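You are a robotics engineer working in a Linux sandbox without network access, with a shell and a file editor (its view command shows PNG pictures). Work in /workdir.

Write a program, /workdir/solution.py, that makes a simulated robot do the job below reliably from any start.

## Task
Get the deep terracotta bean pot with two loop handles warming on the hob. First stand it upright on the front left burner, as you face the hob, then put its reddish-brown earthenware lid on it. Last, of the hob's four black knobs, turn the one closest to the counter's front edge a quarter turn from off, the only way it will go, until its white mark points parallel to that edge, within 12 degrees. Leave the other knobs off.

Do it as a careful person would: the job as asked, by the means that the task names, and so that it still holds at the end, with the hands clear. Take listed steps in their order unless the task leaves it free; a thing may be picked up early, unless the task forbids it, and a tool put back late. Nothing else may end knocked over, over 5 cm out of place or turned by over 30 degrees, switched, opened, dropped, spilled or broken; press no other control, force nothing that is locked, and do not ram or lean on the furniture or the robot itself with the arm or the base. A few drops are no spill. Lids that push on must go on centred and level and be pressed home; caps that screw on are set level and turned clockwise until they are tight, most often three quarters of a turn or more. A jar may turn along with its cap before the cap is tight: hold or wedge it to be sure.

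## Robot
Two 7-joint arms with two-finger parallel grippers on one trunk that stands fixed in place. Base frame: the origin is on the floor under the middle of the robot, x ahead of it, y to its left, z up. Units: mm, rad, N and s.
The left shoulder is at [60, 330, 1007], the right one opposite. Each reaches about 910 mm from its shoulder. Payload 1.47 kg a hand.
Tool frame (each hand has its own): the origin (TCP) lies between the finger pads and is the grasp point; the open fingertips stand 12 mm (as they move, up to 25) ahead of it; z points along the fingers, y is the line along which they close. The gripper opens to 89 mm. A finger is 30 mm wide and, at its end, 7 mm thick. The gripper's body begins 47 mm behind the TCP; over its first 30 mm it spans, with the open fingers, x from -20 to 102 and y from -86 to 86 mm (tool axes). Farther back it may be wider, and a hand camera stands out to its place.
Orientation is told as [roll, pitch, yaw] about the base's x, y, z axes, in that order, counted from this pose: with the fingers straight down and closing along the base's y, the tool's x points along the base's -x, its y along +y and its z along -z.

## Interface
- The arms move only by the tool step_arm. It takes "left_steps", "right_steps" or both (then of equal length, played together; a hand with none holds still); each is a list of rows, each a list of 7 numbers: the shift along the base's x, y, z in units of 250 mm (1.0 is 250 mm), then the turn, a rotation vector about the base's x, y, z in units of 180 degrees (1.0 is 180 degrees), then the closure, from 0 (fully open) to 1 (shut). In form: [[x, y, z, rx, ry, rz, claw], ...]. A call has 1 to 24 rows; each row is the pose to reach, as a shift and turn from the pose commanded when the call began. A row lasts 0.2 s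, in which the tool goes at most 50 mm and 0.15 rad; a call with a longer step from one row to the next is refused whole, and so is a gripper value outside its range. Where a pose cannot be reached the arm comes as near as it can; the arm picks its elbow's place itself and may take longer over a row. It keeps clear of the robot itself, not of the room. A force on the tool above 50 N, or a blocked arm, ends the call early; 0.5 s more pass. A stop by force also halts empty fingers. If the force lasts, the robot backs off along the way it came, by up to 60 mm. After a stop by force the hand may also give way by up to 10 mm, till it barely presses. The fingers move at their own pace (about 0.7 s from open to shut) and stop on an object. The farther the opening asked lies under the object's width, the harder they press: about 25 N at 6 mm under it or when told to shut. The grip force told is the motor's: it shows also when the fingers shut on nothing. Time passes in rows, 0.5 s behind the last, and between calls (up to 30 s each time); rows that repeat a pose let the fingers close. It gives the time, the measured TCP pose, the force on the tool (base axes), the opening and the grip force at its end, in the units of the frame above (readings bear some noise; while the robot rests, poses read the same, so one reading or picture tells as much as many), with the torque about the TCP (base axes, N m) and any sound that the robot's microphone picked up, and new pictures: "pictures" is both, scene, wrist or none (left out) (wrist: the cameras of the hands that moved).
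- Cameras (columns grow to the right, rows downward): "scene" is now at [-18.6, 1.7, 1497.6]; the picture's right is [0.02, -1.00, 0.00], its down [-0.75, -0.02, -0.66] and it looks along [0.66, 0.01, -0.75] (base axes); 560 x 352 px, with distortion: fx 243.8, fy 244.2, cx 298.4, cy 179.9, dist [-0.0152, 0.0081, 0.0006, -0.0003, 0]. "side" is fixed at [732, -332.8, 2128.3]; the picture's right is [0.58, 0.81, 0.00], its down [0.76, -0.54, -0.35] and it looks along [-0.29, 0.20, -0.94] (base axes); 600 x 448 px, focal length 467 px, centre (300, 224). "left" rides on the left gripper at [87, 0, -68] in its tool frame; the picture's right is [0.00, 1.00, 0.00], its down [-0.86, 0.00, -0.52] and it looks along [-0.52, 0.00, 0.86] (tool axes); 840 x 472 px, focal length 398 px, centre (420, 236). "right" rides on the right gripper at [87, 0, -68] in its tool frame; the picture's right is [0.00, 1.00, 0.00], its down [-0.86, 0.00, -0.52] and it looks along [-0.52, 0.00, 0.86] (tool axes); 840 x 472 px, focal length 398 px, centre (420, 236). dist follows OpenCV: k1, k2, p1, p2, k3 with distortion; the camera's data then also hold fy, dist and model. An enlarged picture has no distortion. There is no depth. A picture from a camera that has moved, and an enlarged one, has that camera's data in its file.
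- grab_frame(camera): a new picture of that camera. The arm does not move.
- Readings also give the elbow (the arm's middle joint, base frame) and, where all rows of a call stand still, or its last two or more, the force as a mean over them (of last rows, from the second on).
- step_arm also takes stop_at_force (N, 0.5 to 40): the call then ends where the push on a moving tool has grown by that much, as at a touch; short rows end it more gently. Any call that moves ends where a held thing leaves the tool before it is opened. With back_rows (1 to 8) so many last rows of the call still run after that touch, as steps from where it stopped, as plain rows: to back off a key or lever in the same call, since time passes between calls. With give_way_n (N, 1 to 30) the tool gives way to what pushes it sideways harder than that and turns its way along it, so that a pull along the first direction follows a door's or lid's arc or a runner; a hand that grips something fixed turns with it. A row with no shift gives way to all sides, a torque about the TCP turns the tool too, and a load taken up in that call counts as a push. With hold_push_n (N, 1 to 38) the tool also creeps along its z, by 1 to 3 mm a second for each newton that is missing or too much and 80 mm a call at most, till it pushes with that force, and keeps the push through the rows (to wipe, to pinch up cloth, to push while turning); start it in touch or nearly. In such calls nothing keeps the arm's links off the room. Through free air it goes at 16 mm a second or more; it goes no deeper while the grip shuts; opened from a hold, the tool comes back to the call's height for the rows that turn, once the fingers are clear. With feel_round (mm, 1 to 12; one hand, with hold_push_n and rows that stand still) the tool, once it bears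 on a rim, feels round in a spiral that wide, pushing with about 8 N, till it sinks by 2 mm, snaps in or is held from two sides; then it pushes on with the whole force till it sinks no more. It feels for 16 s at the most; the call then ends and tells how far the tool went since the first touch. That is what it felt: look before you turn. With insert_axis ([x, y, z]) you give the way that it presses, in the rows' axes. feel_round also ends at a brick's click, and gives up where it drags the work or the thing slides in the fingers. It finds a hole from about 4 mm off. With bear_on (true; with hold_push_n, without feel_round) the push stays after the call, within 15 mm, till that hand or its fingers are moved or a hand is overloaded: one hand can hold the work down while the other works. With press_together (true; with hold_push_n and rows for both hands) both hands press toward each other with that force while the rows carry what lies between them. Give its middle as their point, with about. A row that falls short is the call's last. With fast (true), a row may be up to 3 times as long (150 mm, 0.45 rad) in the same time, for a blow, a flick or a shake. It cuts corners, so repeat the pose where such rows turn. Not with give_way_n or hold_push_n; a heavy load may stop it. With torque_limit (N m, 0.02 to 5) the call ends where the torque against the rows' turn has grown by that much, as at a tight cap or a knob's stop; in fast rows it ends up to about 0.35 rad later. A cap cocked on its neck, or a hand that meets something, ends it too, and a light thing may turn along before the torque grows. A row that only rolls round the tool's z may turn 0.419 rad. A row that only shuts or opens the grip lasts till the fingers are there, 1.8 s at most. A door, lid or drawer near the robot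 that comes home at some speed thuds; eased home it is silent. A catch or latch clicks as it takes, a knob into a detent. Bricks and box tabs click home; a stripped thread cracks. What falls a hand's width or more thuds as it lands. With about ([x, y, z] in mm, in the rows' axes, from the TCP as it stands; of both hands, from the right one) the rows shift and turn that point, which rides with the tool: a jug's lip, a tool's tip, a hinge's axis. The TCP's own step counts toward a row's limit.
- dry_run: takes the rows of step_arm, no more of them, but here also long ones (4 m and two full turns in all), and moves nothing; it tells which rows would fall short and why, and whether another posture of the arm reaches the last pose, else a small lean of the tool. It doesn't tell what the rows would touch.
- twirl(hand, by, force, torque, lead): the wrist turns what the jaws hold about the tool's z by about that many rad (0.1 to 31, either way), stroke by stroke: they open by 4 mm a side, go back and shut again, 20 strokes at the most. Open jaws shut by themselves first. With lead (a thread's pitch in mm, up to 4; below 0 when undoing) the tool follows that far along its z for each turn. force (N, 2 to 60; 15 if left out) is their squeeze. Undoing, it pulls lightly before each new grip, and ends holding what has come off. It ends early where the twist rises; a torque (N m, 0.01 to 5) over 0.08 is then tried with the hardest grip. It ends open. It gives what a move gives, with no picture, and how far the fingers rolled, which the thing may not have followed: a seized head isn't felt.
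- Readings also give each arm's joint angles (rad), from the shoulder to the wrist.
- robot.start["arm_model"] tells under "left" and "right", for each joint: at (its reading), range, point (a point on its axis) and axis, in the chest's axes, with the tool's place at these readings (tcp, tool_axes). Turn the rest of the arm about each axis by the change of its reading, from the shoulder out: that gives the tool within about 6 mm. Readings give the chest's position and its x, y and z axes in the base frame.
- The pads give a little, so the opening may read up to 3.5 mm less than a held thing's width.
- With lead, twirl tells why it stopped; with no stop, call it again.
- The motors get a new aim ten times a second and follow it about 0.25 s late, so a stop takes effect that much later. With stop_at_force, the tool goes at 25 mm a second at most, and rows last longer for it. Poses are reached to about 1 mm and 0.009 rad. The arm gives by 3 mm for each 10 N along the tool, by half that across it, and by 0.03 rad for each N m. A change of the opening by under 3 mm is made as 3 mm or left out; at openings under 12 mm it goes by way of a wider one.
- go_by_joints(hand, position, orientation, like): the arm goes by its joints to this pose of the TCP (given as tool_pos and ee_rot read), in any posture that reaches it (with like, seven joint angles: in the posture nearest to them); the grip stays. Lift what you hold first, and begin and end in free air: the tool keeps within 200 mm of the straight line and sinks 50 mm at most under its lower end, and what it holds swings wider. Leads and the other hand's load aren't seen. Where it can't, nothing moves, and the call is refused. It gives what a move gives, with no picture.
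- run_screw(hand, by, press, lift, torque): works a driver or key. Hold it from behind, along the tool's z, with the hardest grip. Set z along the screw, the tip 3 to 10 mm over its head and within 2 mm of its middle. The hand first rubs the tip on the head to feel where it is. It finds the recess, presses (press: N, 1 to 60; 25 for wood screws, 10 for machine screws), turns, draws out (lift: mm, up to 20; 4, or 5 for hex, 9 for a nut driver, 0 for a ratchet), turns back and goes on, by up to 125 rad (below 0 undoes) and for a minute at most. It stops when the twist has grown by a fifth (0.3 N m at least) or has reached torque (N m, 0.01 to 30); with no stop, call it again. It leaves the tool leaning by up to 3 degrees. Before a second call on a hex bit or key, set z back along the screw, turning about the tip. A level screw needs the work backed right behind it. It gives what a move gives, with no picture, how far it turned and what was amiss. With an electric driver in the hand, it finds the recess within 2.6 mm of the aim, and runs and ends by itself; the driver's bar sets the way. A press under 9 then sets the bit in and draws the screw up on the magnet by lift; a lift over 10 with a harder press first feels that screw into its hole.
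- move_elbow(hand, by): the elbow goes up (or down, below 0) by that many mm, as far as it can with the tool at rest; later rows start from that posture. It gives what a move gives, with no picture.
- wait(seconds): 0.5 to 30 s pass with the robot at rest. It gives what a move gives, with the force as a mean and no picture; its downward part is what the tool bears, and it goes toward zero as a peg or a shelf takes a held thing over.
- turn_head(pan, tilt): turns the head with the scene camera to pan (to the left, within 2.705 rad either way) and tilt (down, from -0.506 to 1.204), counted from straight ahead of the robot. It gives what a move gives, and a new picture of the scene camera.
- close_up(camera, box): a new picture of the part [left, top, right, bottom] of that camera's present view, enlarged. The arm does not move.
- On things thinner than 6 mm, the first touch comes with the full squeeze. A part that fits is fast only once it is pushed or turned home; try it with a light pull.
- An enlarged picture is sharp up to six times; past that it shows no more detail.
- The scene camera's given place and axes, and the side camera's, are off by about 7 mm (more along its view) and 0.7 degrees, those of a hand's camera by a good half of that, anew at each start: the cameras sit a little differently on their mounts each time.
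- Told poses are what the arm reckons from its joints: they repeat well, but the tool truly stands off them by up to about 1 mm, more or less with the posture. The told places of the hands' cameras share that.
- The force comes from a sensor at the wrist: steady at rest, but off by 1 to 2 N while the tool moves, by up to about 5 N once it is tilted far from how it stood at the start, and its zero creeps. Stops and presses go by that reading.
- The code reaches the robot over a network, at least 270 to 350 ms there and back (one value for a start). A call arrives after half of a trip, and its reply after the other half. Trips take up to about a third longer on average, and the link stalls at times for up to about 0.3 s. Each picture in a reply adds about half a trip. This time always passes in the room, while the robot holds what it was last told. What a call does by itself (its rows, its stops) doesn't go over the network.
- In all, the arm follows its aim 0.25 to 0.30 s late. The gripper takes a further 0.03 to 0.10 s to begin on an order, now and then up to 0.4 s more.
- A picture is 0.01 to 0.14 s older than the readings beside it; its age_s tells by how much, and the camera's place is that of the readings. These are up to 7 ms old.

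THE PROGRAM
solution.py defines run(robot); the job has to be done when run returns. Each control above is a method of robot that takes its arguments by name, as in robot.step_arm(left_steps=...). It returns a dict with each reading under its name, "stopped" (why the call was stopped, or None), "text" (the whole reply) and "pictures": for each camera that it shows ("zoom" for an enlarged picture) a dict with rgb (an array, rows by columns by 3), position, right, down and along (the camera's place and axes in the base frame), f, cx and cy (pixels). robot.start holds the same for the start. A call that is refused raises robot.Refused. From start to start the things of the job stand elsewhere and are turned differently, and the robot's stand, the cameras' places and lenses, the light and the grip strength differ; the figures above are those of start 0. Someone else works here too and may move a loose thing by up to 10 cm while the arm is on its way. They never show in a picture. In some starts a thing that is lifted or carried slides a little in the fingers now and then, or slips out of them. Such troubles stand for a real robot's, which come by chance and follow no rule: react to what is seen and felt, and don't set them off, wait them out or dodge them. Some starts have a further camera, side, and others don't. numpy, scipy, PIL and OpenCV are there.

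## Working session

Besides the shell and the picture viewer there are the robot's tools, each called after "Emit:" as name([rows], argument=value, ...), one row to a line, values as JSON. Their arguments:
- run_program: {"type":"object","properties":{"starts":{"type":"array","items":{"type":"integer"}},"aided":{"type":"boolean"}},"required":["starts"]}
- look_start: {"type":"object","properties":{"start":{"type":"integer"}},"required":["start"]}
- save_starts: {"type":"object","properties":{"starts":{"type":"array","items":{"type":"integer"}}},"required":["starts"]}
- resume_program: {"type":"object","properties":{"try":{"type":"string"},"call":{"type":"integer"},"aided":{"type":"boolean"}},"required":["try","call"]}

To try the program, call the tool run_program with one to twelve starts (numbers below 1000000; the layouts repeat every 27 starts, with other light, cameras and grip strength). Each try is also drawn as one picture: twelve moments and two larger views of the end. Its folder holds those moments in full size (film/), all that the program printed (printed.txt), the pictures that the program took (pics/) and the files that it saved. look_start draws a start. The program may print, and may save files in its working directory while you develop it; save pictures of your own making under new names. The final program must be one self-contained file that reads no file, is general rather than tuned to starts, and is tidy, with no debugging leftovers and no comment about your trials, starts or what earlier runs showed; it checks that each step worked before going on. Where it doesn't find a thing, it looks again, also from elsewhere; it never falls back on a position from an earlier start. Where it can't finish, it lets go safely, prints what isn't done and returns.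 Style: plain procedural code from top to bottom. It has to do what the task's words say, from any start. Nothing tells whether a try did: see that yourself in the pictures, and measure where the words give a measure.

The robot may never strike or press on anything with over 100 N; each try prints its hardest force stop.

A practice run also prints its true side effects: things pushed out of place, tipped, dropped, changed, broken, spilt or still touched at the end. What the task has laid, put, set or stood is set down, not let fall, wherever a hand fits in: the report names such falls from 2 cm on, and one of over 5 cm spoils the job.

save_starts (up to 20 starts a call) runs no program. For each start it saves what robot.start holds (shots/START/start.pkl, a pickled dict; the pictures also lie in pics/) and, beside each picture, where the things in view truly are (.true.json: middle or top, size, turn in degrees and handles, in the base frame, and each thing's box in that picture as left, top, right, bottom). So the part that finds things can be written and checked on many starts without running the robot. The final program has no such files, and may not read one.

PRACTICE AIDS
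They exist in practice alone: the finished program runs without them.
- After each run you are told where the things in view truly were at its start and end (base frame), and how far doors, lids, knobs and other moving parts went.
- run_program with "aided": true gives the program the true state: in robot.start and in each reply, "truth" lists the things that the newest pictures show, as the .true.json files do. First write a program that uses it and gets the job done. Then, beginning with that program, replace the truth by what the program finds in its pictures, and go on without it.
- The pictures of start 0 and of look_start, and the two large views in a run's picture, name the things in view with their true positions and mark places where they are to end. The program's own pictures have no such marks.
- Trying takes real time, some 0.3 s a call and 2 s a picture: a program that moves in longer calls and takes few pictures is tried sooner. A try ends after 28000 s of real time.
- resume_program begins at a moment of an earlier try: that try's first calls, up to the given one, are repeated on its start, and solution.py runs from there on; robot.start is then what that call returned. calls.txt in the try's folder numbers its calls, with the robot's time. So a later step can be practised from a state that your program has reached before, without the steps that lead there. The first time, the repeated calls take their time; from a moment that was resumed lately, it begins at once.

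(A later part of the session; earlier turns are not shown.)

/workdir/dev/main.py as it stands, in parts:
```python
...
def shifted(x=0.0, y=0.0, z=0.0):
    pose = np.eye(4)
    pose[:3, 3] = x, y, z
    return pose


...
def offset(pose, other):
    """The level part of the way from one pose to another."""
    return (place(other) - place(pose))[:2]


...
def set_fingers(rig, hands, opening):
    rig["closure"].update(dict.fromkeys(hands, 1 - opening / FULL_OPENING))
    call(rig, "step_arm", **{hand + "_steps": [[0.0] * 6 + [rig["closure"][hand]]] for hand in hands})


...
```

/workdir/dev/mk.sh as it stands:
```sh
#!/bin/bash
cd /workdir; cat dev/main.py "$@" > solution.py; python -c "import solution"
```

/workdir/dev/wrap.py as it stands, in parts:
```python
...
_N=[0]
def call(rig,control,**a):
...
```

Emit:
run_program(starts=[9,12,13,14,15,17,18,19,20,21,22,24], aided=true)

```text
start 9: the program ran to its end; ended at 188 s after 93 calls; force stops 0; side effects: none; picture: runs/010_start9/film.png
truly, at the start (base frame, mm): bean pot middle [600.0, -157.0, 1038.0], turned -90.0 degrees; hob front left ring top [600.0, 75.0, 978.0], turned -90.0 degrees; lid middle [471.0, 290.0, 951.0], turned 166.0 degrees; hob front left knob middle [540.0, -340.0, 950.0], turned to 0.0 degrees (shut 0.0, open 160.0); curtain ring middle [382.0, 152.0, 870.0], slid to 0.0 (shut 0.0, open 562.0); curtain ring middle [382.0, 67.0, 870.0], slid to 0.0 (shut 0.0, open 481.0); curtain ring middle [382.0, 295.0, 870.0], slid to 0.0 (shut 0.0, open 642.0); curtain ring middle [382.0, -52.0, 870.0], slid to 0.0 (shut 0.0, open 401.0); curtain ring middle [382.0, -156.0, 870.0], slid to 0.0 (shut 0.0, open 321.0); curtain ring middle [382.0, -288.0, 870.0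], slid to 0.0 (shut 0.0, open 241.0); curtain ring middle [382.0, 408.0, 870.0], slid to 0.0 (shut 0.0, open 722.0)
truly, at the end (base frame, mm): bean pot middle [602.0, 74.0, 1038.0], turned -90.0 degrees; hob front left ring top [600.0, 75.0, 978.0], turned -90.0 degrees; lid middle [602.0, 77.0, 1119.0], turned 147.0 degrees; hob front left knob middle [540.0, -340.0, 950.0], turned to 89.9 degrees (shut 0.0, open 160.0); lid middle [855.0, -595.0, 1123.0], turned -95.0 degrees; salt cellar middle [800.0, 425.0, 995.0], turned -90.0 degrees
truly, parts that move: hob front left knob turns from 0 (shut) to 160 (open) degrees: 0 at the start, 0 to 89.9 on the way, 89.9 at the end; curtain ring slides from 0 (shut) to 562 (open) mm: 0 at the start, 0 to 0 on the way, 0 at the end; curtain ring slides from 0 (shut) to 481 (open) mm: 0 at the start, 0 to 0 on the way, 0 at the end; curtain ring slides from 0 (shut) to 642 (open) mm: 0 at the start, 0 to 0 on the way, 0 at the end; curtain ring slides from 0 (shut) to 401 (open) mm: 0 at the start, 0 to 0 on the way, 0 at the end; curtain ring slides from 0 (shut) to 321 (open) mm: 0 at the start, 0 to 0 on the way, 0 at the end; curtain ring slides from 0 (shut) to 241 (open) mm: 0 at the start, 0 to 0 on the way, 0 at the end; curtain ring slides from 0 (shut) to 722 (open) mm: 0 at the start, 0 to 0 on the way, 0 at the end
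stand_pot | #37 stopped in row 8 (right hand): the force on t   | put_lid | #67 stopped in row 9 (left hand): the force on th   | turn_knob | mark 0.0 | #82  click  | mark -89.7 calls 93 real 1567s

start 12: the program ran to its end; ended at 194 s after 93 calls; force stops 0; side effects: none; picture: runs/010_start12/film.png
truly, at the start (base frame, mm): bean pot middle [700.0, -207.0, 1038.0], turned -90.0 degrees; hob front left ring top [700.0, 25.0, 978.0], turned -90.0 degrees; lid middle [606.0, 300.0, 951.0], turned 89.0 degrees; hob front left knob middle [640.0, -390.0, 950.0], turned to 0.0 degrees (shut 0.0, open 160.0); curtain ring middle [482.0, 17.0, 870.0], slid to 0.0 (shut 0.0, open 481.0); curtain ring middle [482.0, 102.0, 870.0], slid to 0.0 (shut 0.0, open 562.0); curtain ring middle [482.0, -102.0, 870.0], slid to 0.0 (shut 0.0, open 401.0); curtain ring middle [482.0, 245.0, 870.0], slid to 0.0 (shut 0.0, open 642.0)
truly, at the end (base frame, mm): bean pot middle [704.0, 21.0, 1038.0], turned -90.0 degrees; hob front left ring top [700.0, 25.0, 978.0], turned -90.0 degrees; lid middle [703.0, 20.0, 1119.0], turned 69.0 degrees; hob front left knob middle [640.0, -390.0, 950.0], turned to 89.9 degrees (shut 0.0, open 160.0)
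truly, parts that move: hob front left knob turns from 0 (shut) to 160 (open) degrees: 0 at the start, 0 to 89.9 on the way, 89.9 at the end; curtain ring slides from 0 (shut) to 481 (open) mm: 0 at the start, 0 to 0 on the way, 0 at the end; curtain ring slides from 0 (shut) to 562 (open) mm: 0 at the start, 0 to 0 on the way, 0 at the end; curtain ring slides from 0 (shut) to 401 (open) mm: 0 at the start, 0 to 0 on the way, 0 at the end; curtain ring slides from 0 (shut) to 642 (open) mm: 0 at the start, 0 to 0 on the way, 0 at the end; hob curtain slides from 0 (shut) to 802 (open) mm: 0 at the start, 0 to 0 on the way, 0 at the end; curtain ring slides from 0 (shut) to 722 (open) mm: 0 at the start, 0 to 0 on the way, 0 at the end; curtain ring slides from 0 (shut) to 80 (open) mm: 0 at the start, 0 to 0 on the way, 0 at the end
stand_pot | #37 stopped in row 8 (left hand): the force on th   | put_lid | #67 stopped in row 10 (left hand): the force on t   | turn_knob | mark -2.0 | #82  click  | mark -90.0 calls 93 real 1563s

start 13: the program ran to its end; ended at 196 s after 95 calls; force stops 0; side effects: none; picture: runs/010_start13/film.png
truly, at the start (base frame, mm): bean pot middle [600.0, -207.0, 1038.0], turned -90.0 degrees; hob front left ring top [600.0, 25.0, 978.0], turned -90.0 degrees; lid middle [543.0, 351.0, 951.0], turned -76.0 degrees; hob front left knob middle [540.0, -390.0, 950.0], turned to 0.0 degrees (shut 0.0, open 160.0); curtain ring middle [382.0, 102.0, 870.0], slid to 0.0 (shut 0.0, open 562.0); curtain ring middle [382.0, -206.0, 870.0], slid to 0.0 (shut 0.0, open 321.0); curtain ring middle [382.0, 17.0, 870.0], slid to 0.0 (shut 0.0, open 481.0); curtain ring middle [382.0, -102.0, 870.0], slid to 0.0 (shut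 0.0, open 401.0); curtain ring middle [382.0, -338.0, 870.0], slid to 0.0 (shut 0.0, open 241.0); curtain ring middle [382.0, 245.0, 870.0], slid to 0.0 (shut 0.0, open 642.0); curtain ring middle [382.0, -429.0, 870.0], slid to 0.0 (shut 0.0, open 160.0)
truly, at the end (base frame, mm): bean pot middle [601.0, 26.0, 1038.0], turned -90.0 degrees; hob front left ring top [600.0, 25.0, 978.0], turned -90.0 degrees; lid middle [601.0, 27.0, 1119.0], turned -107.0 degrees; hob front left knob middle [540.0, -390.0, 950.0], turned to 90.1 degrees (shut 0.0, open 160.0); lid middle [761.0, -600.0, 1123.0], turned -95.0 degrees; lid middle [793.0, -514.0, 1123.0], turned -80.0 degrees; oil bottle middle [761.0, -600.0, 1029.0], turned -95.0 degrees; curtain ring middle [382.0, -565.0, 870.0], slid to 0.0 (shut 0.0, open 80.0); vinegar bottle middle [793.0, -514.0, 1029.0], turned -80.0 degrees; hob back left knob middle [660.0, -390.0, 950.0], turned to 0.0 degrees (shut 0.0, open 160.0); salt cellar middle [800.0, 375.0, 995.0], turned -90.0 degrees
truly, parts that move: hob front left knob turns from 0 (shut) to 160 (open) degrees: 0 at the start, 0 to 90.1 on the way, 90.1 at the end; curtain ring slides from 0 (shut) to 562 (open) mm: 0 at the start, 0 to 0 on the way, 0 at the end; curtain ring slides from 0 (shut) to 321 (open) mm: 0 at the start, 0 to 0 on the way, 0 at the end; curtain ring slides from 0 (shut) to 481 (open) mm: 0 at the start, 0 to 0 on the way, 0 at the end; curtain ring slides from 0 (shut) to 401 (open) mm: 0 at the start, 0 to 0 on the way, 0 at the end; curtain ring slides from 0 (shut) to 241 (open) mm: 0 at the start, 0 to 0 on the way, 0 at the end; curtain ring slides from 0 (shut) to 642 (open) mm: 0 at the start, 0 to 0 on the way, 0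 at the end; curtain ring slides from 0 (shut) to 160 (open) mm: 0 at the start, 0 to 0 on the way, 0 at the end
stand_pot | #37 stopped in row 8 (left hand): the force on th   | put_lid | #67 stopped in row 10 (left hand): the force on t   | turn_knob | mark 0.0 | #82  click  | mark None | mark -88.7 calls 95 real 1588s

start 14: the program ran to its end; ended at 226 s after 109 calls; force stops 0; side effects: none; picture: runs/010_start14/film.png
truly, at the start (base frame, mm): bean pot middle [600.0, -257.0, 1038.0], turned -90.0 degrees; hob front left ring top [600.0, -25.0, 978.0], turned -90.0 degrees; lid middle [580.0, 202.0, 951.0], turned 105.0 degrees; hob front left knob middle [540.0, -440.0, 950.0], turned to 0.0 degrees (shut 0.0, open 160.0); curtain ring middle [382.0, 53.0, 870.0], slid to 0.0 (shut 0.0, open 562.0); curtain ring middle [382.0, -33.0, 870.0], slid to 0.0 (shut 0.0, open 481.0); curtain ring middle [382.0, -256.0, 870.0], slid to 0.0 (shut 0.0, open 321.0); curtain ring middle [382.0, 195.0, 870.0], slid to 0.0 (shut 0.0, open 642.0); curtain ring middle [382.0, -152.0, 870.0], slid to 0.0 (shut 0.0, open 401.0); curtain ring middle [382.0, -388.0, 870.0], slid to 0.0 (shut 0.0, open 241.0)
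truly, at the end (base frame, mm): bean pot middle [604.0, -26.0, 1038.0], turned -90.0 degrees; hob front left ring top [600.0, -25.0, 978.0], turned -90.0 degrees; lid middle [603.0, -26.0, 1119.0], turned 79.0 degrees; hob front left knob middle [540.0, -440.0, 950.0], turned to 89.4 degrees (shut 0.0, open 160.0); lid middle [835.0, -650.0, 1123.0], turned -95.0 degrees; hob back left knob middle [660.0, -440.0, 950.0], turned to 0.0 degrees (shut 0.0, open 160.0); lid middle [867.0, -564.0, 1123.0], turned -80.0 degrees; oil bottle middle [835.0, -650.0, 1029.0], turned -95.0 degrees
truly, parts that move: hob front left knob turns from 0 (shut) to 160 (open) degrees: 0 at the start, 0 to 89.4 on the way, 89.4 at the end; curtain ring slides from 0 (shut) to 562 (open) mm: 0 at the start, 0 to 0 on the way, 0 at the end; curtain ring slides from 0 (shut) to 481 (open) mm: 0 at the start, 0 to 0 on the way, 0 at the end; curtain ring slides from 0 (shut) to 321 (open) mm: 0 at the start, 0 to 0 on the way, 0 at the end; curtain ring slides from 0 (shut) to 642 (open) mm: 0 at the start, 0 to 0 on the way, 0 at the end; curtain ring slides from 0 (shut) to 401 (open) mm: 0 at the start, 0 to 0 on the way, 0 at the end; curtain ring slides from 0 (shut) to 241 (open) mm: 0 at the start, 0 to 0 on the way, 0 at the end; curtain ring slides from 0 (shut) to 80 (open) mm: 0 at the start, 0 to 0 on the way, 0 at the end
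stand_pot | #37 stopped in row 8 (right hand): the force on t   | put_lid | put_lid | #83 stopped in row 10 (left hand): the force on t   | turn_knob | mark -0.9 | #98  click  | mark -89.5 calls 109 real 1769s

start 15: the program ran to its end; ended at 183 s after 93 calls; force stops 0; side effects: none; picture: runs/010_start15/film.png
truly, at the start (base frame, mm): bean pot middle [600.0, -257.0, 1038.0], turned -90.0 degrees; hob front left ring top [600.0, -25.0, 978.0], turned -90.0 degrees; lid middle [601.0, 307.0, 951.0], turned -79.0 degrees; hob front left knob middle [540.0, -440.0, 950.0], turned to 0.0 degrees (shut 0.0, open 160.0); curtain ring middle [382.0, 53.0, 870.0], slid to 0.0 (shut 0.0, open 562.0); curtain ring middle [382.0, -256.0, 870.0], slid to 0.0 (shut 0.0, open 321.0); curtain ring middle [382.0, -33.0, 870.0], slid to 0.0 (shut 0.0, open 481.0); curtain ring middle [382.0, -152.0, 870.0], slid to 0.0 (shut 0.0, open 401.0); curtain ring middle [382.0, 195.0, 870.0], slid to 0.0 (shut 0.0, open 642.0); curtain ring middle [382.0, -388.0, 870.0], slid to 0.0 (shut 0.0, open 241.0); curtain ring middle [382.0, -479.0, 870.0], slid to 0.0 (shut 0.0, open 160.0); curtain ring middle [382.0, 308.0, 870.0], slid to 0.0 (shut 0.0, open 722.0)
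truly, at the end (base frame, mm): bean pot middle [601.0, -26.0, 1038.0], turned -90.0 degrees; hob front left ring top [600.0, -25.0, 978.0], turned -90.0 degrees; lid middle [599.0, -25.0, 1119.0], turned -111.0 degrees; hob front left knob middle [540.0, -440.0, 950.0], turned to 90.4 degrees (shut 0.0, open 160.0); lid middle [778.0, -650.0, 1123.0], turned -95.0 degrees; lid middle [810.0, -564.0, 1123.0], turned -80.0 degrees; oil bottle middle [778.0, -650.0, 1029.0], turned -95.0 degrees; hob back left knob middle [660.0, -440.0, 950.0], turned to 0.0 degrees (shut 0.0, open 160.0); vinegar bottle middle [810.0, -564.0, 1029.0], turned -80.0 degrees
truly, parts that move: hob front left knob turns from 0 (shut) to 160 (open) degrees: 0 at the start, 0 to 90.4 on the way, 90.4 at the end; curtain ring slides from 0 (shut) to 562 (open) mm: 0 at the start, 0 to 0 on the way, 0 at the end; curtain ring slides from 0 (shut) to 321 (open) mm: 0 at the start, 0 to 0 on the way, 0 at the end; curtain ring slides from 0 (shut) to 481 (open) mm: 0 at the start, 0 to 0 on the way, 0 at the end; curtain ring slides from 0 (shut) to 401 (open) mm: 0 at the start, 0 to 0 on the way, 0 at the end; curtain ring slides from 0 (shut) to 642 (open) mm: 0 at the start, 0 to 0 on the way, 0 at the end; curtain ring slides from 0 (shut) to 241 (open) mm: 0 at the start, 0 to 0 on the way, 0 at the end; curtain ring slides from 0 (shut) to 160 (open) mm: 0 at the start, 0 to 0 on the way, 0 at the end
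stand_pot | #37 stopped in row 8 (right hand): the force on t   | put_lid | #67 stopped in row 10 (left hand): the force on t   | turn_knob | mark 0.6 | #82  click  | mark -90.0 calls 93 real 1524s

start 17: the program ran to its end; ended at 202 s after 93 calls; force stops 0; side effects: none; picture: runs/010_start17/film.png
truly, at the start (base frame, mm): bean pot middle [650.0, -307.0, 1038.0], turned -90.0 degrees; hob front left ring top [650.0, -75.0, 978.0], turned -90.0 degrees; lid middle [551.0, 195.0, 951.0], turned -68.0 degrees; hob front left knob middle [590.0, -490.0, 950.0], turned to 0.0 degrees (shut 0.0, open 160.0); curtain ring middle [432.0, 3.0, 870.0], slid to 0.0 (shut 0.0, open 562.0); curtain ring middle [432.0, 145.0, 870.0], slid to 0.0 (shut 0.0, open 642.0); curtain ring middle [432.0, -83.0, 870.0], slid to 0.0 (shut 0.0, open 481.0); curtain ring middle [432.0, -665.0, 870.0], slid to 0.0 (shut 0.0, open 80.0); curtain ring middle [432.0, 258.0, 870.0], slid to 0.0 (shut 0.0, open 722.0); curtain ring middle [432.0, -529.0, 870.0], slid to 0.0 (shut 0.0, open 160.0); curtain ring middle [432.0, -202.0, 870.0], slid to 0.0 (shut 0.0, open 401.0)
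truly, at the end (base frame, mm): bean pot middle [654.0, -76.0, 1038.0], turned -90.0 degrees; hob front left ring top [650.0, -75.0, 978.0], turned -90.0 degrees; lid middle [653.0, -75.0, 1119.0], turned -87.0 degrees; hob front left knob middle [590.0, -490.0, 950.0], turned to 89.8 degrees (shut 0.0, open 160.0); hob back left knob middle [710.0, -490.0, 950.0], turned to 0.0 degrees (shut 0.0, open 160.0)
truly, parts that move: hob front left knob turns from 0 (shut) to 160 (open) degrees: 0 at the start, 0 to 89.8 on the way, 89.8 at the end; curtain ring slides from 0 (shut) to 562 (open) mm: 0 at the start, 0 to 0 on the way, 0 at the end; curtain ring slides from 0 (shut) to 642 (open) mm: 0 at the start, 0 to 0 on the way, 0 at the end; curtain ring slides from 0 (shut) to 481 (open) mm: 0 at the start, 0 to 0 on the way, 0 at the end; curtain ring slides from 0 (shut) to 80 (open) mm: 0 at the start, 0 to 0 on the way, 0 at the end; curtain ring slides from 0 (shut) to 722 (open) mm: 0 at the start, 0 to 0 on the way, 0 at the end; curtain ring slides from 0 (shut) to 160 (open) mm: 0 at the start, 0 to 0 on the way, 0 at the end; curtain ring slides from 0 (shut) to 401 (open) mm: 0 at the start, 0 to 0 on the way, 0 at the end
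stand_pot | #37 stopped in row 8 (left hand): the force on th   | put_lid | #67 stopped in row 10 (left hand): the force on t   | turn_knob | mark 0.0 | #82  click  | mark -88.7 calls 93 real 1612s

start 18: the program ran to its end; ended at 193 s after 93 calls; force stops 0; side effects: none; picture: runs/010_start18/film.png
truly, at the start (base frame, mm): bean pot middle [650.0, -307.0, 1038.0], turned -90.0 degrees; hob front left ring top [650.0, -75.0, 978.0], turned -90.0 degrees; lid middle [522.0, 225.0, 951.0], turned -105.0 degrees; hob front left knob middle [590.0, -490.0, 950.0], turned to 0.0 degrees (shut 0.0, open 160.0); curtain ring middle [432.0, 2.0, 870.0], slid to 0.0 (shut 0.0, open 562.0); curtain ring middle [432.0, -83.0, 870.0], slid to 0.0 (shut 0.0, open 481.0); curtain ring middle [432.0, 145.0, 870.0], slid to 0.0 (shut 0.0, open 642.0); curtain ring middle [432.0, -202.0, 870.0], slid to 0.0 (shut 0.0, open 401.0); curtain ring middle [432.0, 258.0, 870.0], slid to 0.0 (shut 0.0, open 722.0)
truly, at the end (base frame, mm): bean pot middle [649.0, -76.0, 1038.0], turned -90.0 degrees; hob front left ring top [650.0, -75.0, 978.0], turned -90.0 degrees; lid middle [648.0, -75.0, 1119.0], turned -126.0 degrees; hob front left knob middle [590.0, -490.0, 950.0], turned to 89.3 degrees (shut 0.0, open 160.0); lid middle [803.0, -700.0, 1123.0], turned -95.0 degrees; lid middle [835.0, -614.0, 1123.0], turned -80.0 degrees; curtain ring middle [432.0, -665.0, 870.0], slid to 0.0 (shut 0.0, open 80.0); curtain ring middle [432.0, -529.0, 870.0], slid to 0.0 (shut 0.0, open 160.0); hob back left knob middle [710.0, -490.0, 950.0], turned to 0.0 degrees (shut 0.0, open 160.0); oil bottle middle [803.0, -700.0, 1029.0], turned -95.0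 degrees; curtain ring middle [432.0, -438.0, 870.0], slid to 0.0 (shut 0.0, open 241.0); vinegar bottle middle [835.0, -614.0, 1029.0], turned -80.0 degrees
truly, parts that move: hob front left knob turns from 0 (shut) to 160 (open) degrees: 0 at the start, 0 to 89.3 on the way, 89.3 at the end; curtain ring slides from 0 (shut) to 562 (open) mm: 0 at the start, 0 to 0 on the way, 0 at the end; curtain ring slides from 0 (shut) to 481 (open) mm: 0 at the start, 0 to 0 on the way, 0 at the end; curtain ring slides from 0 (shut) to 642 (open) mm: 0 at the start, 0 to 0 on the way, 0 at the end; curtain ring slides from 0 (shut) to 401 (open) mm: 0 at the start, 0 to 0 on the way, 0 at the end; curtain ring slides from 0 (shut) to 722 (open) mm: 0 at the start, 0 to 0 on the way, 0 at the end; hob curtain slides from 0 (shut) to 802 (open) mm: 0 at the start, 0 to 0 on the way, 0 at the end; curtain ring slides from 0 (shut) to 80 (open) mm: 0 at the start, 0 to 0 on the way, 0 at the end
stand_pot | #37 stopped in row 8 (right hand): the force on t   | put_lid | #67 stopped in row 9 (left hand): the force on th   | turn_knob | mark -0.7 | #82  click  | mark -90.3 calls 93 real 1562s

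start 19: the program ran to its end; ended at 195 s after 93 calls; force stops 0; side effects: none; picture: runs/010_start19/film.png
truly, at the start (base frame, mm): bean pot middle [600.0, -207.0, 1038.0], turned -90.0 degrees; hob front left ring top [600.0, 25.0, 978.0], turned -90.0 degrees; lid middle [593.0, 327.0, 951.0], turned 101.0 degrees; hob front left knob middle [540.0, -390.0, 950.0], turned to 0.0 degrees (shut 0.0, open 160.0); curtain ring middle [382.0, 102.0, 870.0], slid to 0.0 (shut 0.0, open 562.0); curtain ring middle [382.0, 17.0, 870.0], slid to 0.0 (shut 0.0, open 481.0); curtain ring middle [382.0, 245.0, 870.0], slid to 0.0 (shut 0.0, open 642.0); curtain ring middle [382.0, -206.0, 870.0], slid to 0.0 (shut 0.0, open 321.0); curtain ring middle [382.0, -102.0, 870.0], slid to 0.0 (shut 0.0, open 401.0)
truly, at the end (base frame, mm): bean pot middle [603.0, 27.0, 1038.0], turned -90.0 degrees; hob front left ring top [600.0, 25.0, 978.0], turned -90.0 degrees; lid middle [602.0, 28.0, 1119.0], turned 72.0 degrees; hob front left knob middle [540.0, -390.0, 950.0], turned to 90.6 degrees (shut 0.0, open 160.0); lid middle [798.0, -600.0, 1123.0], turned -95.0 degrees; lid middle [830.0, -514.0, 1123.0], turned -80.0 degrees; hob curtain middle [382.0, 499.0, 870.0], slid to 0.0 (shut 0.0, open 802.0); curtain ring middle [382.0, -565.0, 870.0], slid to 0.0 (shut 0.0, open 80.0); oil bottle middle [798.0, -600.0, 1029.0], turned -95.0 degrees; curtain ring middle [382.0, 358.0, 870.0], slid to 0.0 (shut 0.0, open 722.0); hob back left knob middle [660.0, -390.0, 950.0], turned to 0.0 degrees (shut 0.0, open 160.0); salt cellar middle [800.0, 375.0, 995.0], turned -90.0 degrees
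truly, parts that move: hob front left knob turns from 0 (shut) to 160 (open) degrees: 0 at the start, 0 to 90.6 on the way, 90.6 at the end; curtain ring slides from 0 (shut) to 562 (open) mm: 0 at the start, 0 to 0 on the way, 0 at the end; curtain ring slides from 0 (shut) to 481 (open) mm: 0 at the start, 0 to 0 on the way, 0 at the end; curtain ring slides from 0 (shut) to 642 (open) mm: 0 at the start, 0 to 0 on the way, 0 at the end; curtain ring slides from 0 (shut) to 321 (open) mm: 0 at the start, 0 to 0 on the way, 0 at the end; curtain ring slides from 0 (shut) to 401 (open) mm: 0 at the start, 0 to 0 on the way, 0 at the end; hob curtain slides from 0 (shut) to 802 (open) mm: 0 at the start, 0 to 0 on the way, 0 at the end; curtain ring slides from 0 (shut) to 722 (open) mm: 0 at the start, 0 to 0 on the way, 0 at the end
stand_pot | #37 stopped in row 8 (right hand): the force on t   | put_lid | #67 stopped in row 9 (left hand): the force on th   | turn_knob | mark 0.9 | #82  click  | mark -89.6 calls 93 real 1628s

start 20: the program ran to its end; ended at 191 s after 93 calls; force stops 0; side effects: none; picture: runs/010_start20/film.png
truly, at the start (base frame, mm): bean pot middle [600.0, -207.0, 1038.0], turned -90.0 degrees; hob front left ring top [600.0, 25.0, 978.0], turned -90.0 degrees; lid middle [468.0, 338.0, 951.0], turned -160.0 degrees; hob front left knob middle [540.0, -390.0, 950.0], turned to 0.0 degrees (shut 0.0, open 160.0); curtain ring middle [382.0, 102.0, 870.0], slid to 0.0 (shut 0.0, open 562.0); curtain ring middle [382.0, -206.0, 870.0], slid to 0.0 (shut 0.0, open 321.0); curtain ring middle [382.0, 17.0, 870.0], slid to 0.0 (shut 0.0, open 481.0); curtain ring middle [382.0, -102.0, 870.0], slid to 0.0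 (shut 0.0, open 401.0); curtain ring middle [382.0, 245.0, 870.0], slid to 0.0 (shut 0.0, open 642.0); curtain ring middle [382.0, -338.0, 870.0], slid to 0.0 (shut 0.0, open 241.0); curtain ring middle [382.0, -429.0, 870.0], slid to 0.0 (shut 0.0, open 160.0); curtain ring middle [382.0, 358.0, 870.0], slid to 0.0 (shut 0.0, open 722.0)
truly, at the end (base frame, mm): bean pot middle [597.0, 24.0, 1038.0], turned -90.0 degrees; hob front left ring top [600.0, 25.0, 978.0], turned -90.0 degrees; lid middle [596.0, 24.0, 1119.0], turned 170.0 degrees; hob front left knob middle [540.0, -390.0, 950.0], turned to 90.2 degrees (shut 0.0, open 160.0); hob curtain middle [382.0, 499.0, 870.0], slid to 0.0 (shut 0.0, open 802.0); curtain ring middle [382.0, -565.0, 870.0], slid to 0.0 (shut 0.0, open 80.0); hob back left knob middle [660.0, -390.0, 950.0], turned to 0.0 degrees (shut 0.0, open 160.0); salt cellar middle [800.0, 375.0, 995.0], turned -90.0 degrees; lid middle [898.0, -600.0, 1123.0], turned -95.0 degrees
truly, parts that move: hob front left knob turns from 0 (shut) to 160 (open) degrees: 0 at the start, 0 to 90.2 on the way, 90.2 at the end; curtain ring slides from 0 (shut) to 562 (open) mm: 0 at the start, 0 to 0 on the way, 0 at the end; curtain ring slides from 0 (shut) to 321 (open) mm: 0 at the start, 0 to 0 on the way, 0 at the end; curtain ring slides from 0 (shut) to 481 (open) mm: 0 at the start, 0 to 0 on the way, 0 at the end; curtain ring slides from 0 (shut) to 401 (open) mm: 0 at the start, 0 to 0 on the way, 0 at the end; curtain ring slides from 0 (shut) to 642 (open) mm: 0 at the start, 0 to 0 on the way, 0 at the end; curtain ring slides from 0 (shut) to 241 (open) mm: 0 at the start, 0 to 0 on the way, 0 at the end; curtain ring slides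 from 0 (shut) to 160 (open) mm: 0 at the start, 0 to 0 on the way, 0 at the end
stand_pot | #37 stopped in row 8 (left hand): the force on th   | put_lid | #67 stopped in row 9 (left hand): the force on th   | turn_knob | mark 0.0 | #82  click  | mark -90.3 calls 93 real 1594s

start 21: the program ran to its end; ended at 183 s after 93 calls; force stops 0; side effects: none; picture: runs/010_start21/film.png
truly, at the start (base frame, mm): bean pot middle [600.0, -207.0, 1038.0], turned -90.0 degrees; hob front left ring top [600.0, 25.0, 978.0], turned -90.0 degrees; lid middle [533.0, 361.0, 951.0], turned -75.0 degrees; hob front left knob middle [540.0, -390.0, 950.0], turned to 0.0 degrees (shut 0.0, open 160.0); curtain ring middle [382.0, -206.0, 870.0], slid to 0.0 (shut 0.0, open 321.0); curtain ring middle [382.0, -102.0, 870.0], slid to 0.0 (shut 0.0, open 401.0); curtain ring middle [382.0, 17.0, 870.0], slid to 0.0 (shut 0.0, open 481.0); curtain ring middle [382.0, 103.0, 870.0], slid to 0.0 (shut 0.0, open 562.0); curtain ring middle [382.0, -338.0, 870.0], slid to 0.0 (shut 0.0, open 241.0); curtain ring middle [382.0, 245.0, 870.0], slid to 0.0 (shut 0.0, open 642.0); curtain ring middle [382.0, -429.0, 870.0], slid to 0.0 (shut 0.0, open 160.0)
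truly, at the end (base frame, mm): bean pot middle [604.0, 25.0, 1038.0], turned -90.0 degrees; hob front left ring top [600.0, 25.0, 978.0], turned -90.0 degrees; lid middle [603.0, 27.0, 1119.0], turned -108.0 degrees; hob front left knob middle [540.0, -390.0, 950.0], turned to 90.1 degrees (shut 0.0, open 160.0); lid middle [855.0, -651.0, 1123.0], turned -95.0 degrees; hob back left knob middle [660.0, -390.0, 950.0], turned to 0.0 degrees (shut 0.0, open 160.0); salt cellar middle [800.0, 375.0, 995.0], turned -90.0 degrees; lid middle [887.0, -565.0, 1123.0], turned -80.0 degrees
truly, parts that move: hob front left knob turns from 0 (shut) to 160 (open) degrees: 0 at the start, 0 to 90.1 on the way, 90.1 at the end; curtain ring slides from 0 (shut) to 321 (open) mm: 0 at the start, 0 to 0 on the way, 0 at the end; curtain ring slides from 0 (shut) to 401 (open) mm: 0 at the start, 0 to 0 on the way, 0 at the end; curtain ring slides from 0 (shut) to 481 (open) mm: 0 at the start, 0 to 0 on the way, 0 at the end; curtain ring slides from 0 (shut) to 562 (open) mm: 0 at the start, 0 to 0 on the way, 0 at the end; curtain ring slides from 0 (shut) to 241 (open) mm: 0 at the start, 0 to 0 on the way, 0 at the end; curtain ring slides from 0 (shut) to 642 (open) mm: 0 at the start, 0 to 0 on the way, 0 at the end; curtain ring slides from 0 (shut) to 160 (open) mm: 0 at the start, 0 to 0 on the way, 0 at the end
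stand_pot | #37 stopped in row 8 (right hand): the force on t   | put_lid | #67 stopped in row 10 (left hand): the force on t   | turn_knob | mark -1.9 | #82  click  | mark -90.7 calls 93 real 1492s

start 22: the program ran to its end; ended at 205 s after 93 calls; force stops 0; side effects: none; picture: runs/010_start22/film.png
truly, at the start (base frame, mm): bean pot middle [700.0, -207.0, 1038.0], turned -90.0 degrees; hob front left ring top [700.0, 25.0, 978.0], turned -90.0 degrees; lid middle [598.0, 321.0, 951.0], turned 80.0 degrees; hob front left knob middle [640.0, -390.0, 950.0], turned to 0.0 degrees (shut 0.0, open 160.0); curtain ring middle [482.0, 102.0, 870.0], slid to 0.0 (shut 0.0, open 562.0)
truly, at the end (base frame, mm): bean pot middle [701.0, 25.0, 1038.0], turned -90.0 degrees; hob front left ring top [700.0, 25.0, 978.0], turned -90.0 degrees; lid middle [702.0, 24.0, 1119.0], turned 55.0 degrees; hob front left knob middle [640.0, -390.0, 950.0], turned to 90.6 degrees (shut 0.0, open 160.0)
truly, parts that move: hob front left knob turns from 0 (shut) to 160 (open) degrees: 0 at the start, 0 to 90.6 on the way, 90.6 at the end; curtain ring slides from 0 (shut) to 562 (open) mm: 0 at the start, 0 to 0 on the way, 0 at the end; hob curtain slides from 0 (shut) to 802 (open) mm: 0 at the start, 0 to 0 on the way, 0 at the end; curtain ring slides from 0 (shut) to 722 (open) mm: 0 at the start, 0 to 0 on the way, 0 at the end; curtain ring slides from 0 (shut) to 80 (open) mm: 0 at the start, 0 to 0 on the way, 0 at the end; curtain ring slides from 0 (shut) to 160 (open) mm: 0 at the start, 0 to 0 on the way, 0 at the end; curtain ring slides from 0 (shut) to 481 (open) mm: 0 at the start, 0 to 0 on the way, 0 at the end;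 hob back left knob turns from 0 (shut) to 160 (open) degrees: 0 at the start, 0 to 0 on the way, 0 at the end
stand_pot | #37 stopped in row 8 (right hand): the force on t   | put_lid | #67 stopped in row 9 (left hand): the force on th   | turn_knob | mark 0.7 | #82  click  | mark -91.9 calls 93 real 1632s

start 24: the program ran to its end; ended at 197 s after 93 calls; force stops 0; side effects: none; picture: runs/010_start24/film.png
truly, at the start (base frame, mm): bean pot middle [650.0, -307.0, 1038.0], turned -90.0 degrees; hob front left ring top [650.0, -75.0, 978.0], turned -90.0 degrees; lid middle [641.0, 159.0, 951.0], turned -108.0 degrees; hob front left knob middle [590.0, -490.0, 950.0], turned to 0.0 degrees (shut 0.0, open 160.0); curtain ring middle [432.0, 3.0, 870.0], slid to 0.0 (shut 0.0, open 562.0); curtain ring middle [432.0, -83.0, 870.0], slid to 0.0 (shut 0.0, open 481.0); curtain ring middle [432.0, 145.0, 870.0], slid to 0.0 (shut 0.0, open 642.0); curtain ring middle [432.0, -202.0, 870.0], slid to 0.0 (shut 0.0, open 401.0); curtain ring middle [432.0, 258.0, 870.0], slid to 0.0 (shut 0.0, open 722.0)
truly, at the end (base frame, mm): bean pot middle [652.0, -77.0, 1038.0], turned -90.0 degrees; hob front left ring top [650.0, -75.0, 978.0], turned -90.0 degrees; lid middle [650.0, -77.0, 1119.0], turned -126.0 degrees; hob front left knob middle [590.0, -490.0, 950.0], turned to 90.5 degrees (shut 0.0, open 160.0); lid middle [810.0, -700.0, 1123.0], turned -95.0 degrees; lid middle [842.0, -614.0, 1123.0], turned -80.0 degrees; hob back left knob middle [710.0, -490.0, 950.0], turned to 0.0 degrees (shut 0.0, open 160.0); oil bottle middle [810.0, -700.0, 1029.0], turned -95.0 degrees
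truly, parts that move: hob front left knob turns from 0 (shut) to 160 (open) degrees: 0 at the start, 0 to 91.1 on the way, 90.5 at the end; curtain ring slides from 0 (shut) to 562 (open) mm: 0 at the start, 0 to 0 on the way, 0 at the end; curtain ring slides from 0 (shut) to 481 (open) mm: 0 at the start, 0 to 0 on the way, 0 at the end; curtain ring slides from 0 (shut) to 642 (open) mm: 0 at the start, 0 to 0 on the way, 0 at the end; curtain ring slides from 0 (shut) to 401 (open) mm: 0 at the start, 0 to 0 on the way, 0 at the end; curtain ring slides from 0 (shut) to 722 (open) mm: 0 at the start, 0 to 0 on the way, 0 at the end; hob curtain slides from 0 (shut) to 802 (open) mm: 0 at the start, 0 to 0 on the way, 0 at the end; curtain ring slides from 0 (shut) to 80 (open) mm: 0 at the start, 0 to 0 on the way, 0 at the end
stand_pot | #37 stopped in row 8 (right hand): the force on t   | put_lid | #67 stopped in row 10 (left hand): the force on t   | turn_knob | mark 1.4 | #82  click  | mark -90.6 calls 93 real 1581s
```

```bash
cd /workdir && sed -n 1,200p runs/009_start11/log.txt | sed -n '95,135p' | cut -c1-220
```

```text
65 t=133 turn_head  bean pot [604.0, 75.0, 1038.0] y-90.0 t0 lid [592.0, 336.0, 951.0] y-168.0 t0   
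    fit lid [604.8 342.4 901. ] yaw 0.5 sup 1.00 moved 36.4 err [ 12.8   6.4 -29. ]
66 t=138 step_arm  l [513.8, 341.5, 1142.1] F[-0.2, -0.2, 0.7] w88.8   
67 t=138 grab_frame left bean pot [604.0, 75.0, 1038.0] y-90.0 t0 lid [592.0, 336.0, 951.0] y-168.0 t0   
    fingers [-3.   0.8 -1.6] 0.81
    fit lid [593.3 337.  930.5] yaw 1.3 sup 1.00 moved 1.7 err [1.3 1.  0.5]
== put_lid
68 t=143 step_arm  l [515.5, 335.7, 1069.8] F[-0.2, -0.4, 0.2] w54.1   
69 t=143 grab_frame left bean pot [604.0, 75.0, 1038.0] y-90.0 t0 lid [592.0, 336.0, 951.0] y-168.0 t0   
    fit lid [593.1 337.1 930.4] yaw 0.7 sup 0.96 moved 0.2 err [1.1 1.1 0.4]
70 t=147 step_arm  l [558.4, 337.0, 1014.6] F[-0.3, 0.2, 0.7] w54.1   
71 t=147 grab_frame left bean pot [604.0, 75.0, 1038.0] y-90.0 t0 lid [592.0, 336.0, 951.0] y-168.0 t0   
    fit lid [593.  336.6 929.7] yaw 0.7 sup 0.85 moved 0.9 err [ 1.   0.6 -0.3]
72 t=151 step_arm  l [589.3, 336.0, 974.7] F[-0.3, 0.2, 0.4] w54.1   
73 t=151 grab_frame left bean pot [604.0, 75.0, 1038.0] y-90.0 t0 lid [592.0, 336.0, 951.0] y-168.0 t0   
    fit lid [592.9 336.4 929. ] yaw 0.7 sup 0.97 moved 0.7 err [ 0.9  0.4 -1. ]
74 t=153 step_arm  l [589.1, 336.1, 974.6] F[-0.7, 0.1, 0.4] w31.7   
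75 t=154 step_arm  l [589.3, 335.9, 989.7] F[0.1, -0.1, -1.7] w31.7   
76 t=154 grab_frame left bean pot [604.0, 75.0, 1038.0] y-90.0 t0 lid [592.0, 336.0, 966.0] y-168.0 t0   
    fit lid [592.8 337.  944.5] yaw 0.7 sup 1.00 moved 0.7 err [ 0.8  1.  -0.5]
77 t=156 step_arm  l [589.0, 336.3, 1071.6] F[-0.3, 0.2, 0.1] w0.0 stopped in row 4 (left hand): the held thing left the tool; the commanded pose is now the measured one  
78 t=158 step_arm  l [589.1, 336.1, 1071.9] F[-0.3, -0.1, 0.3] w54.1   
79 t=160 step_arm  l [514.6, 335.3, 1164.4] F[-0.7, -0.2, -0.1] w54.1   
80 t=161 step_arm  l [514.2, 335.0, 1215.2] F[0.1, 0.0, 0.2] w88.8   
81 t=162 go_by_joints  l [469.7, 471.6, 1271.3] F[-0.2, 0.0, 0.5] w88.8 q[-0.347, -0.606, -0.035, 2.059, 0.157, 0.923, -0.253]   
82 t=164 turn_head  bean pot [604.0, 75.0, 1038.0] y-90.0 t0 lid [592.0, 335.0, 951.0] y-170.0 t0   
    fit pot [598.9  75.7 969.2] yaw 0.5 sup 0.99 moved 17.1 err [-5.1  0.7 -8.8]
83 t=167 step_arm  l [517.3, 114.0, 1209.2] F[0.1, 0.0, 0.0] w88.8   
84 t=167 grab_frame left bean pot [604.0, 75.0, 1038.0] y-90.0 t0 lid [592.0, 335.0, 951.0] y-170.0 t0   
    fingers [-3.   0.7 -1.6] 0.81
    fit pot [604.4  76.1 979. ] yaw 0.1 sup 0.98 moved 1.3 err [0.4 1.1 1. ]
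    lid_on None
85 t=171 step_arm  l [517.5, 114.4, 1214.7] F[-0.2, 0.2, 0.1] w88.8   
86 t=172 go_by_joints  l [469.8, 470.9, 1270.8] F[-0.3, -0.3, 0.2] w88.8 q[-0.283, -0.613, -0.075, 2.068, 0.115, 0.911, -0.223]   
87 t=174 turn_head  bean pot [604.0, 75.0, 1038.0] y-90.0 t0 lid [592.0, 335.0, 951.0] y-170.0 t0   
    fit lid [605.7 342.4 900.4] yaw 0.5 sup 1.00 moved 37.5 err [ 13.7   7.4 -29.6]
88 t=177 step_arm  l [516.5, 340.5, 1140.2] F[-0.5, -0.3, 0.2] w88.8   
89 t=177 grab_frame left bean pot [604.0, 75.0, 1038.0] y-90.0 t0 lid [592.0, 335.0, 951.0] y-170.0 t0   
    fingers [-3.   0.7 -1.6] 0.8
    fit lid [593.8 336.8 930.6] yaw 0.9 sup 1.00 moved 3.1 err [1.8 1.8 0.6]
== put_lid
```

```bash
cd /workdir && cat dev/data.py && ls runs/010_start14 runs/010_start14/pics | head -60 && grep -n "lid" runs/010_start14/log.txt | cut -c1-200 | sed -n '14,50p'
```

```text
import pickle, glob, numpy as np
def load(run):
    K=pickle.load(open(f'/workdir/runs/{run}/keep.pkl','rb')); out={}; known={}
    for tag,r in K:
        for t in r.get('truth',[]):
            if t['name']=='lid' and t['size'][0]<100: continue
            known[t['name']]=t
        r['known']=dict(known); out[tag]=r
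    return out
RUNS=sorted(p.split('/')[-2] for p in glob.glob('/workdir/runs/00[789]_start*/keep.pkl'))
import json, cv2
def raw_of(run,name):
    d=json.load(open(f'/workdir/runs/{run}/pics/{name}.json')); d['rgb']=cv2.imread(f'/workdir/runs/{run}/pics/{name}.png')[...,::-1]
    return d
runs/010_start14:
calls.txt
film
film.png
log.txt
pics
printed.txt
solution.py

runs/010_start14/pics:
000_left.json
000_left.png
000_right.json
000_right.png
000_scene.json
000_scene.png
000_side.json
000_side.png
006_right.json
006_right.png
007_left.json
007_left.png
008_scene.json
008_scene.png
011_left.json
011_left.png
015_scene.json
015_scene.png
017_right.json
017_right.png
025_right.json
025_right.png
026_left.json
026_left.png
029_right.json
029_right.png
030_left.json
030_left.png
032_right.json
032_right.png
033_left.json
033_left.png
037_right.json
037_right.png
038_left.json
038_left.png
041_right.json
041_right.png
042_left.json
042_left.png
044_right.json
044_right.png
045_left.json
045_left.png
056_scene.json
056_scene.png
058_left.json
058_left.png
062_scene.json
062_scene.png
42:29 t=63 grab_frame right bean pot [600.0, -257.0, 1051.0] y-90.0 t0 lid [580.0, 202.0, 951.0] y105.0 t0   
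43:30 t=63 grab_frame left bean pot [600.0, -257.0, 1051.0] y-90.0 t0 lid [580.0, 202.0, 951.0] y105.0 t0   
46:32 t=69 grab_frame right bean pot [603.0, -26.0, 1052.0] y-90.0 t0 lid [580.0, 202.0, 951.0] y105.0 t0   
47:33 t=69 grab_frame left bean pot [603.0, -26.0, 1052.0] y-90.0 t0 lid [580.0, 202.0, 951.0] y105.0 t0   
50:35 t=71 grab_frame right bean pot [604.0, -26.0, 1047.0] y-90.0 t0 lid [580.0, 202.0, 951.0] y105.0 t0   
51:36 t=71 grab_frame left bean pot [604.0, -26.0, 1047.0] y-90.0 t0 lid [580.0, 202.0, 951.0] y105.0 t0   
60:44 t=92 turn_head  bean pot [604.0, -26.0, 1038.0] y-90.0 t0 lid [580.0, 202.0, 951.0] y105.0 t0   
63:46 t=96 grab_frame left bean pot [604.0, -26.0, 1038.0] y-90.0 t0 lid [580.0, 202.0, 951.0] y105.0 t0   
66:    lid_on None
69:49 t=102 turn_head  bean pot [604.0, -26.0, 1038.0] y-90.0 t0 lid [580.0, 202.0, 951.0] y105.0 t0   
70:    fit lid [570.5 199.9 913.1] yaw 0.3 sup 1.00 moved 13.3 err [ -9.5  -2.1 -16.9]
72:51 t=106 grab_frame left bean pot [604.0, -26.0, 1038.0] y-90.0 t0 lid [580.0, 202.0, 951.0] y105.0 t0   
74:    fit lid [582.5 201.8 930.6] yaw 0.3 sup 1.00 moved 1.6 err [ 2.5 -0.2  0.6]
75:== put_lid
77:53 t=111 grab_frame left bean pot [604.0, -26.0, 1038.0] y-90.0 t0 lid [580.0, 202.0, 951.0] y105.0 t0   
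78:    fit lid [581.9 201.7 929.9] yaw -13.8 sup 0.95 moved 1.0 err [ 1.9 -0.3 -0.1]
80:55 t=116 grab_frame left bean pot [604.0, -26.0, 1038.0] y-90.0 t0 lid [614.0, 260.0, 951.0] y105.0 t0   
81:    fit lid [587.7 197.  922.6] yaw -13.8 sup 0.01 moved 10.4 err [-26.3 -63.   -7.4]
86:60 t=125 turn_head  bean pot [604.0, -26.0, 1038.0] y-90.0 t0 lid [614.0, 260.0, 951.0] y105.0 t0   
89:62 t=129 grab_frame left bean pot [604.0, -26.0, 1038.0] y-90.0 t0 lid [614.0, 260.0, 951.0] y105.0 t0   
92:    lid_on None
95:65 t=136 turn_head  bean pot [604.0, -26.0, 1038.0] y-90.0 t0 lid [614.0, 260.0, 951.0] y105.0 t0   
96:    fit lid [609.9 260.7 908.7] yaw 0.3 sup 1.00 moved 20.3 err [ -4.1   0.7 -21.3]
98:67 t=140 grab_frame left bean pot [604.0, -26.0, 1038.0] y-90.0 t0 lid [614.0, 260.0, 951.0] y105.0 t0   
100:    fit lid [616.5 260.6 930.3] yaw 0.3 sup 1.00 moved 2.9 err [2.5 0.6 0.3]
101:== put_lid
103:69 t=145 grab_frame left bean pot [604.0, -26.0, 1038.0] y-90.0 t0 lid [614.0, 260.0, 951.0] y105.0 t0   
104:    fit lid [615.8 260.6 929.8] yaw -7.1 sup 0.95 moved 0.9 err [ 1.8  0.6 -0.2]
106:71 t=149 grab_frame left bean pot [604.0, -26.0, 1038.0] y-90.0 t0 lid [614.0, 260.0, 951.0] y105.0 t0   
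107:    fit lid [615.9 260.4 929. ] yaw -7.1 sup 0.86 moved 0.9 err [ 1.9  0.4 -1. ]
109:73 t=153 grab_frame left bean pot [604.0, -26.0, 1038.0] y-90.0 t0 lid [614.0, 260.0, 951.0] y105.0 t0   
110:    fit lid [615.8 260.  928.5] yaw -7.1 sup 0.93 moved 0.6 err [ 1.8  0.  -1.5]
113:76 t=156 grab_frame left bean pot [604.0, -26.0, 1038.0] y-90.0 t0 lid [614.0, 261.0, 965.0] y105.0 t0   
114:    fit lid [615.9 260.6 943.2] yaw -7.1 sup 0.99 moved 0.7 err [ 1.9 -0.4 -0.8]
116:78 t=159 grab_frame left bean pot [604.0, -26.0, 1038.0] y-90.0 t0 lid [614.0, 260.0, 1152.0] y105.0 t0   
117:    fit lid [ 615.6  259.4 1129.1] yaw -7.1 sup 0.87 moved 0.7 err [ 1.6 -0.6 -1.9]
119:80 t=163 grab_frame left bean pot [604.0, -26.0, 1038.0] y-90.0 t0 lid [605.0, -25.0, 1152.0] y79.0 t0   
```

```bash
cd /workdir && cat > dev/drop.py <<'EOF'


# ---- practice: open the fingers on the way, to try the recovery code
_CASES={(471,290):('lid',30),(606,300):('lid',60),(543,351):('lid',85),(601,307):('lid',115),(551,195):('lid',145),
        (522,225):('lid',170),(593,327):('lid',190),(468,338):('lid',210),(533,361):('pot',['left']),(598,321):('pot',['left','right'])}
_bring=bring; _D={}
def bring(rig,hands,pose,goal,**o):
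    if 'case' not in _D:
        c=_K['lid']['centre']; _D['case']=min(_CASES.items(),key=lambda kv:abs(kv[0][0]-c[0])+abs(kv[0][1]-c[1]))[1]; _EV.append(str(_D['case']))
    kind,arg=_D['case']; way=offset(pose,goal); n=np.linalg.norm(way)
    if n>150 and not _D.get('did') and (kind=='pot')==(len(hands)==2):
        _D['did']=True
        back=arg if kind=='lid' else 110
        _bring(rig,hands,pose,shifted(*(-way/n*back))@goal,**o)
        hs=list(hands) if kind=='lid' else arg
        set_fingers(rig,hs,50 if kind=='lid' else 40); call(rig,'wait',seconds=1); look(rig,hs[0])
        _EV.append(f"DROP lid {_K['lid']['centre']} t{_K['lid']['tilt']} pot {_K['bean pot']['centre']} t{_K['bean pot']['tilt']}")
        return False
    return _bring(rig,hands,pose,goal,**o)
_look=look
def look(rig,hand):
    if _N[0]>190: raise RuntimeError('practice limit')
    return _look(rig,hand)
EOF
dev/mk.sh dev/wrap.py dev/drop.py
```

```text
(no output)
```

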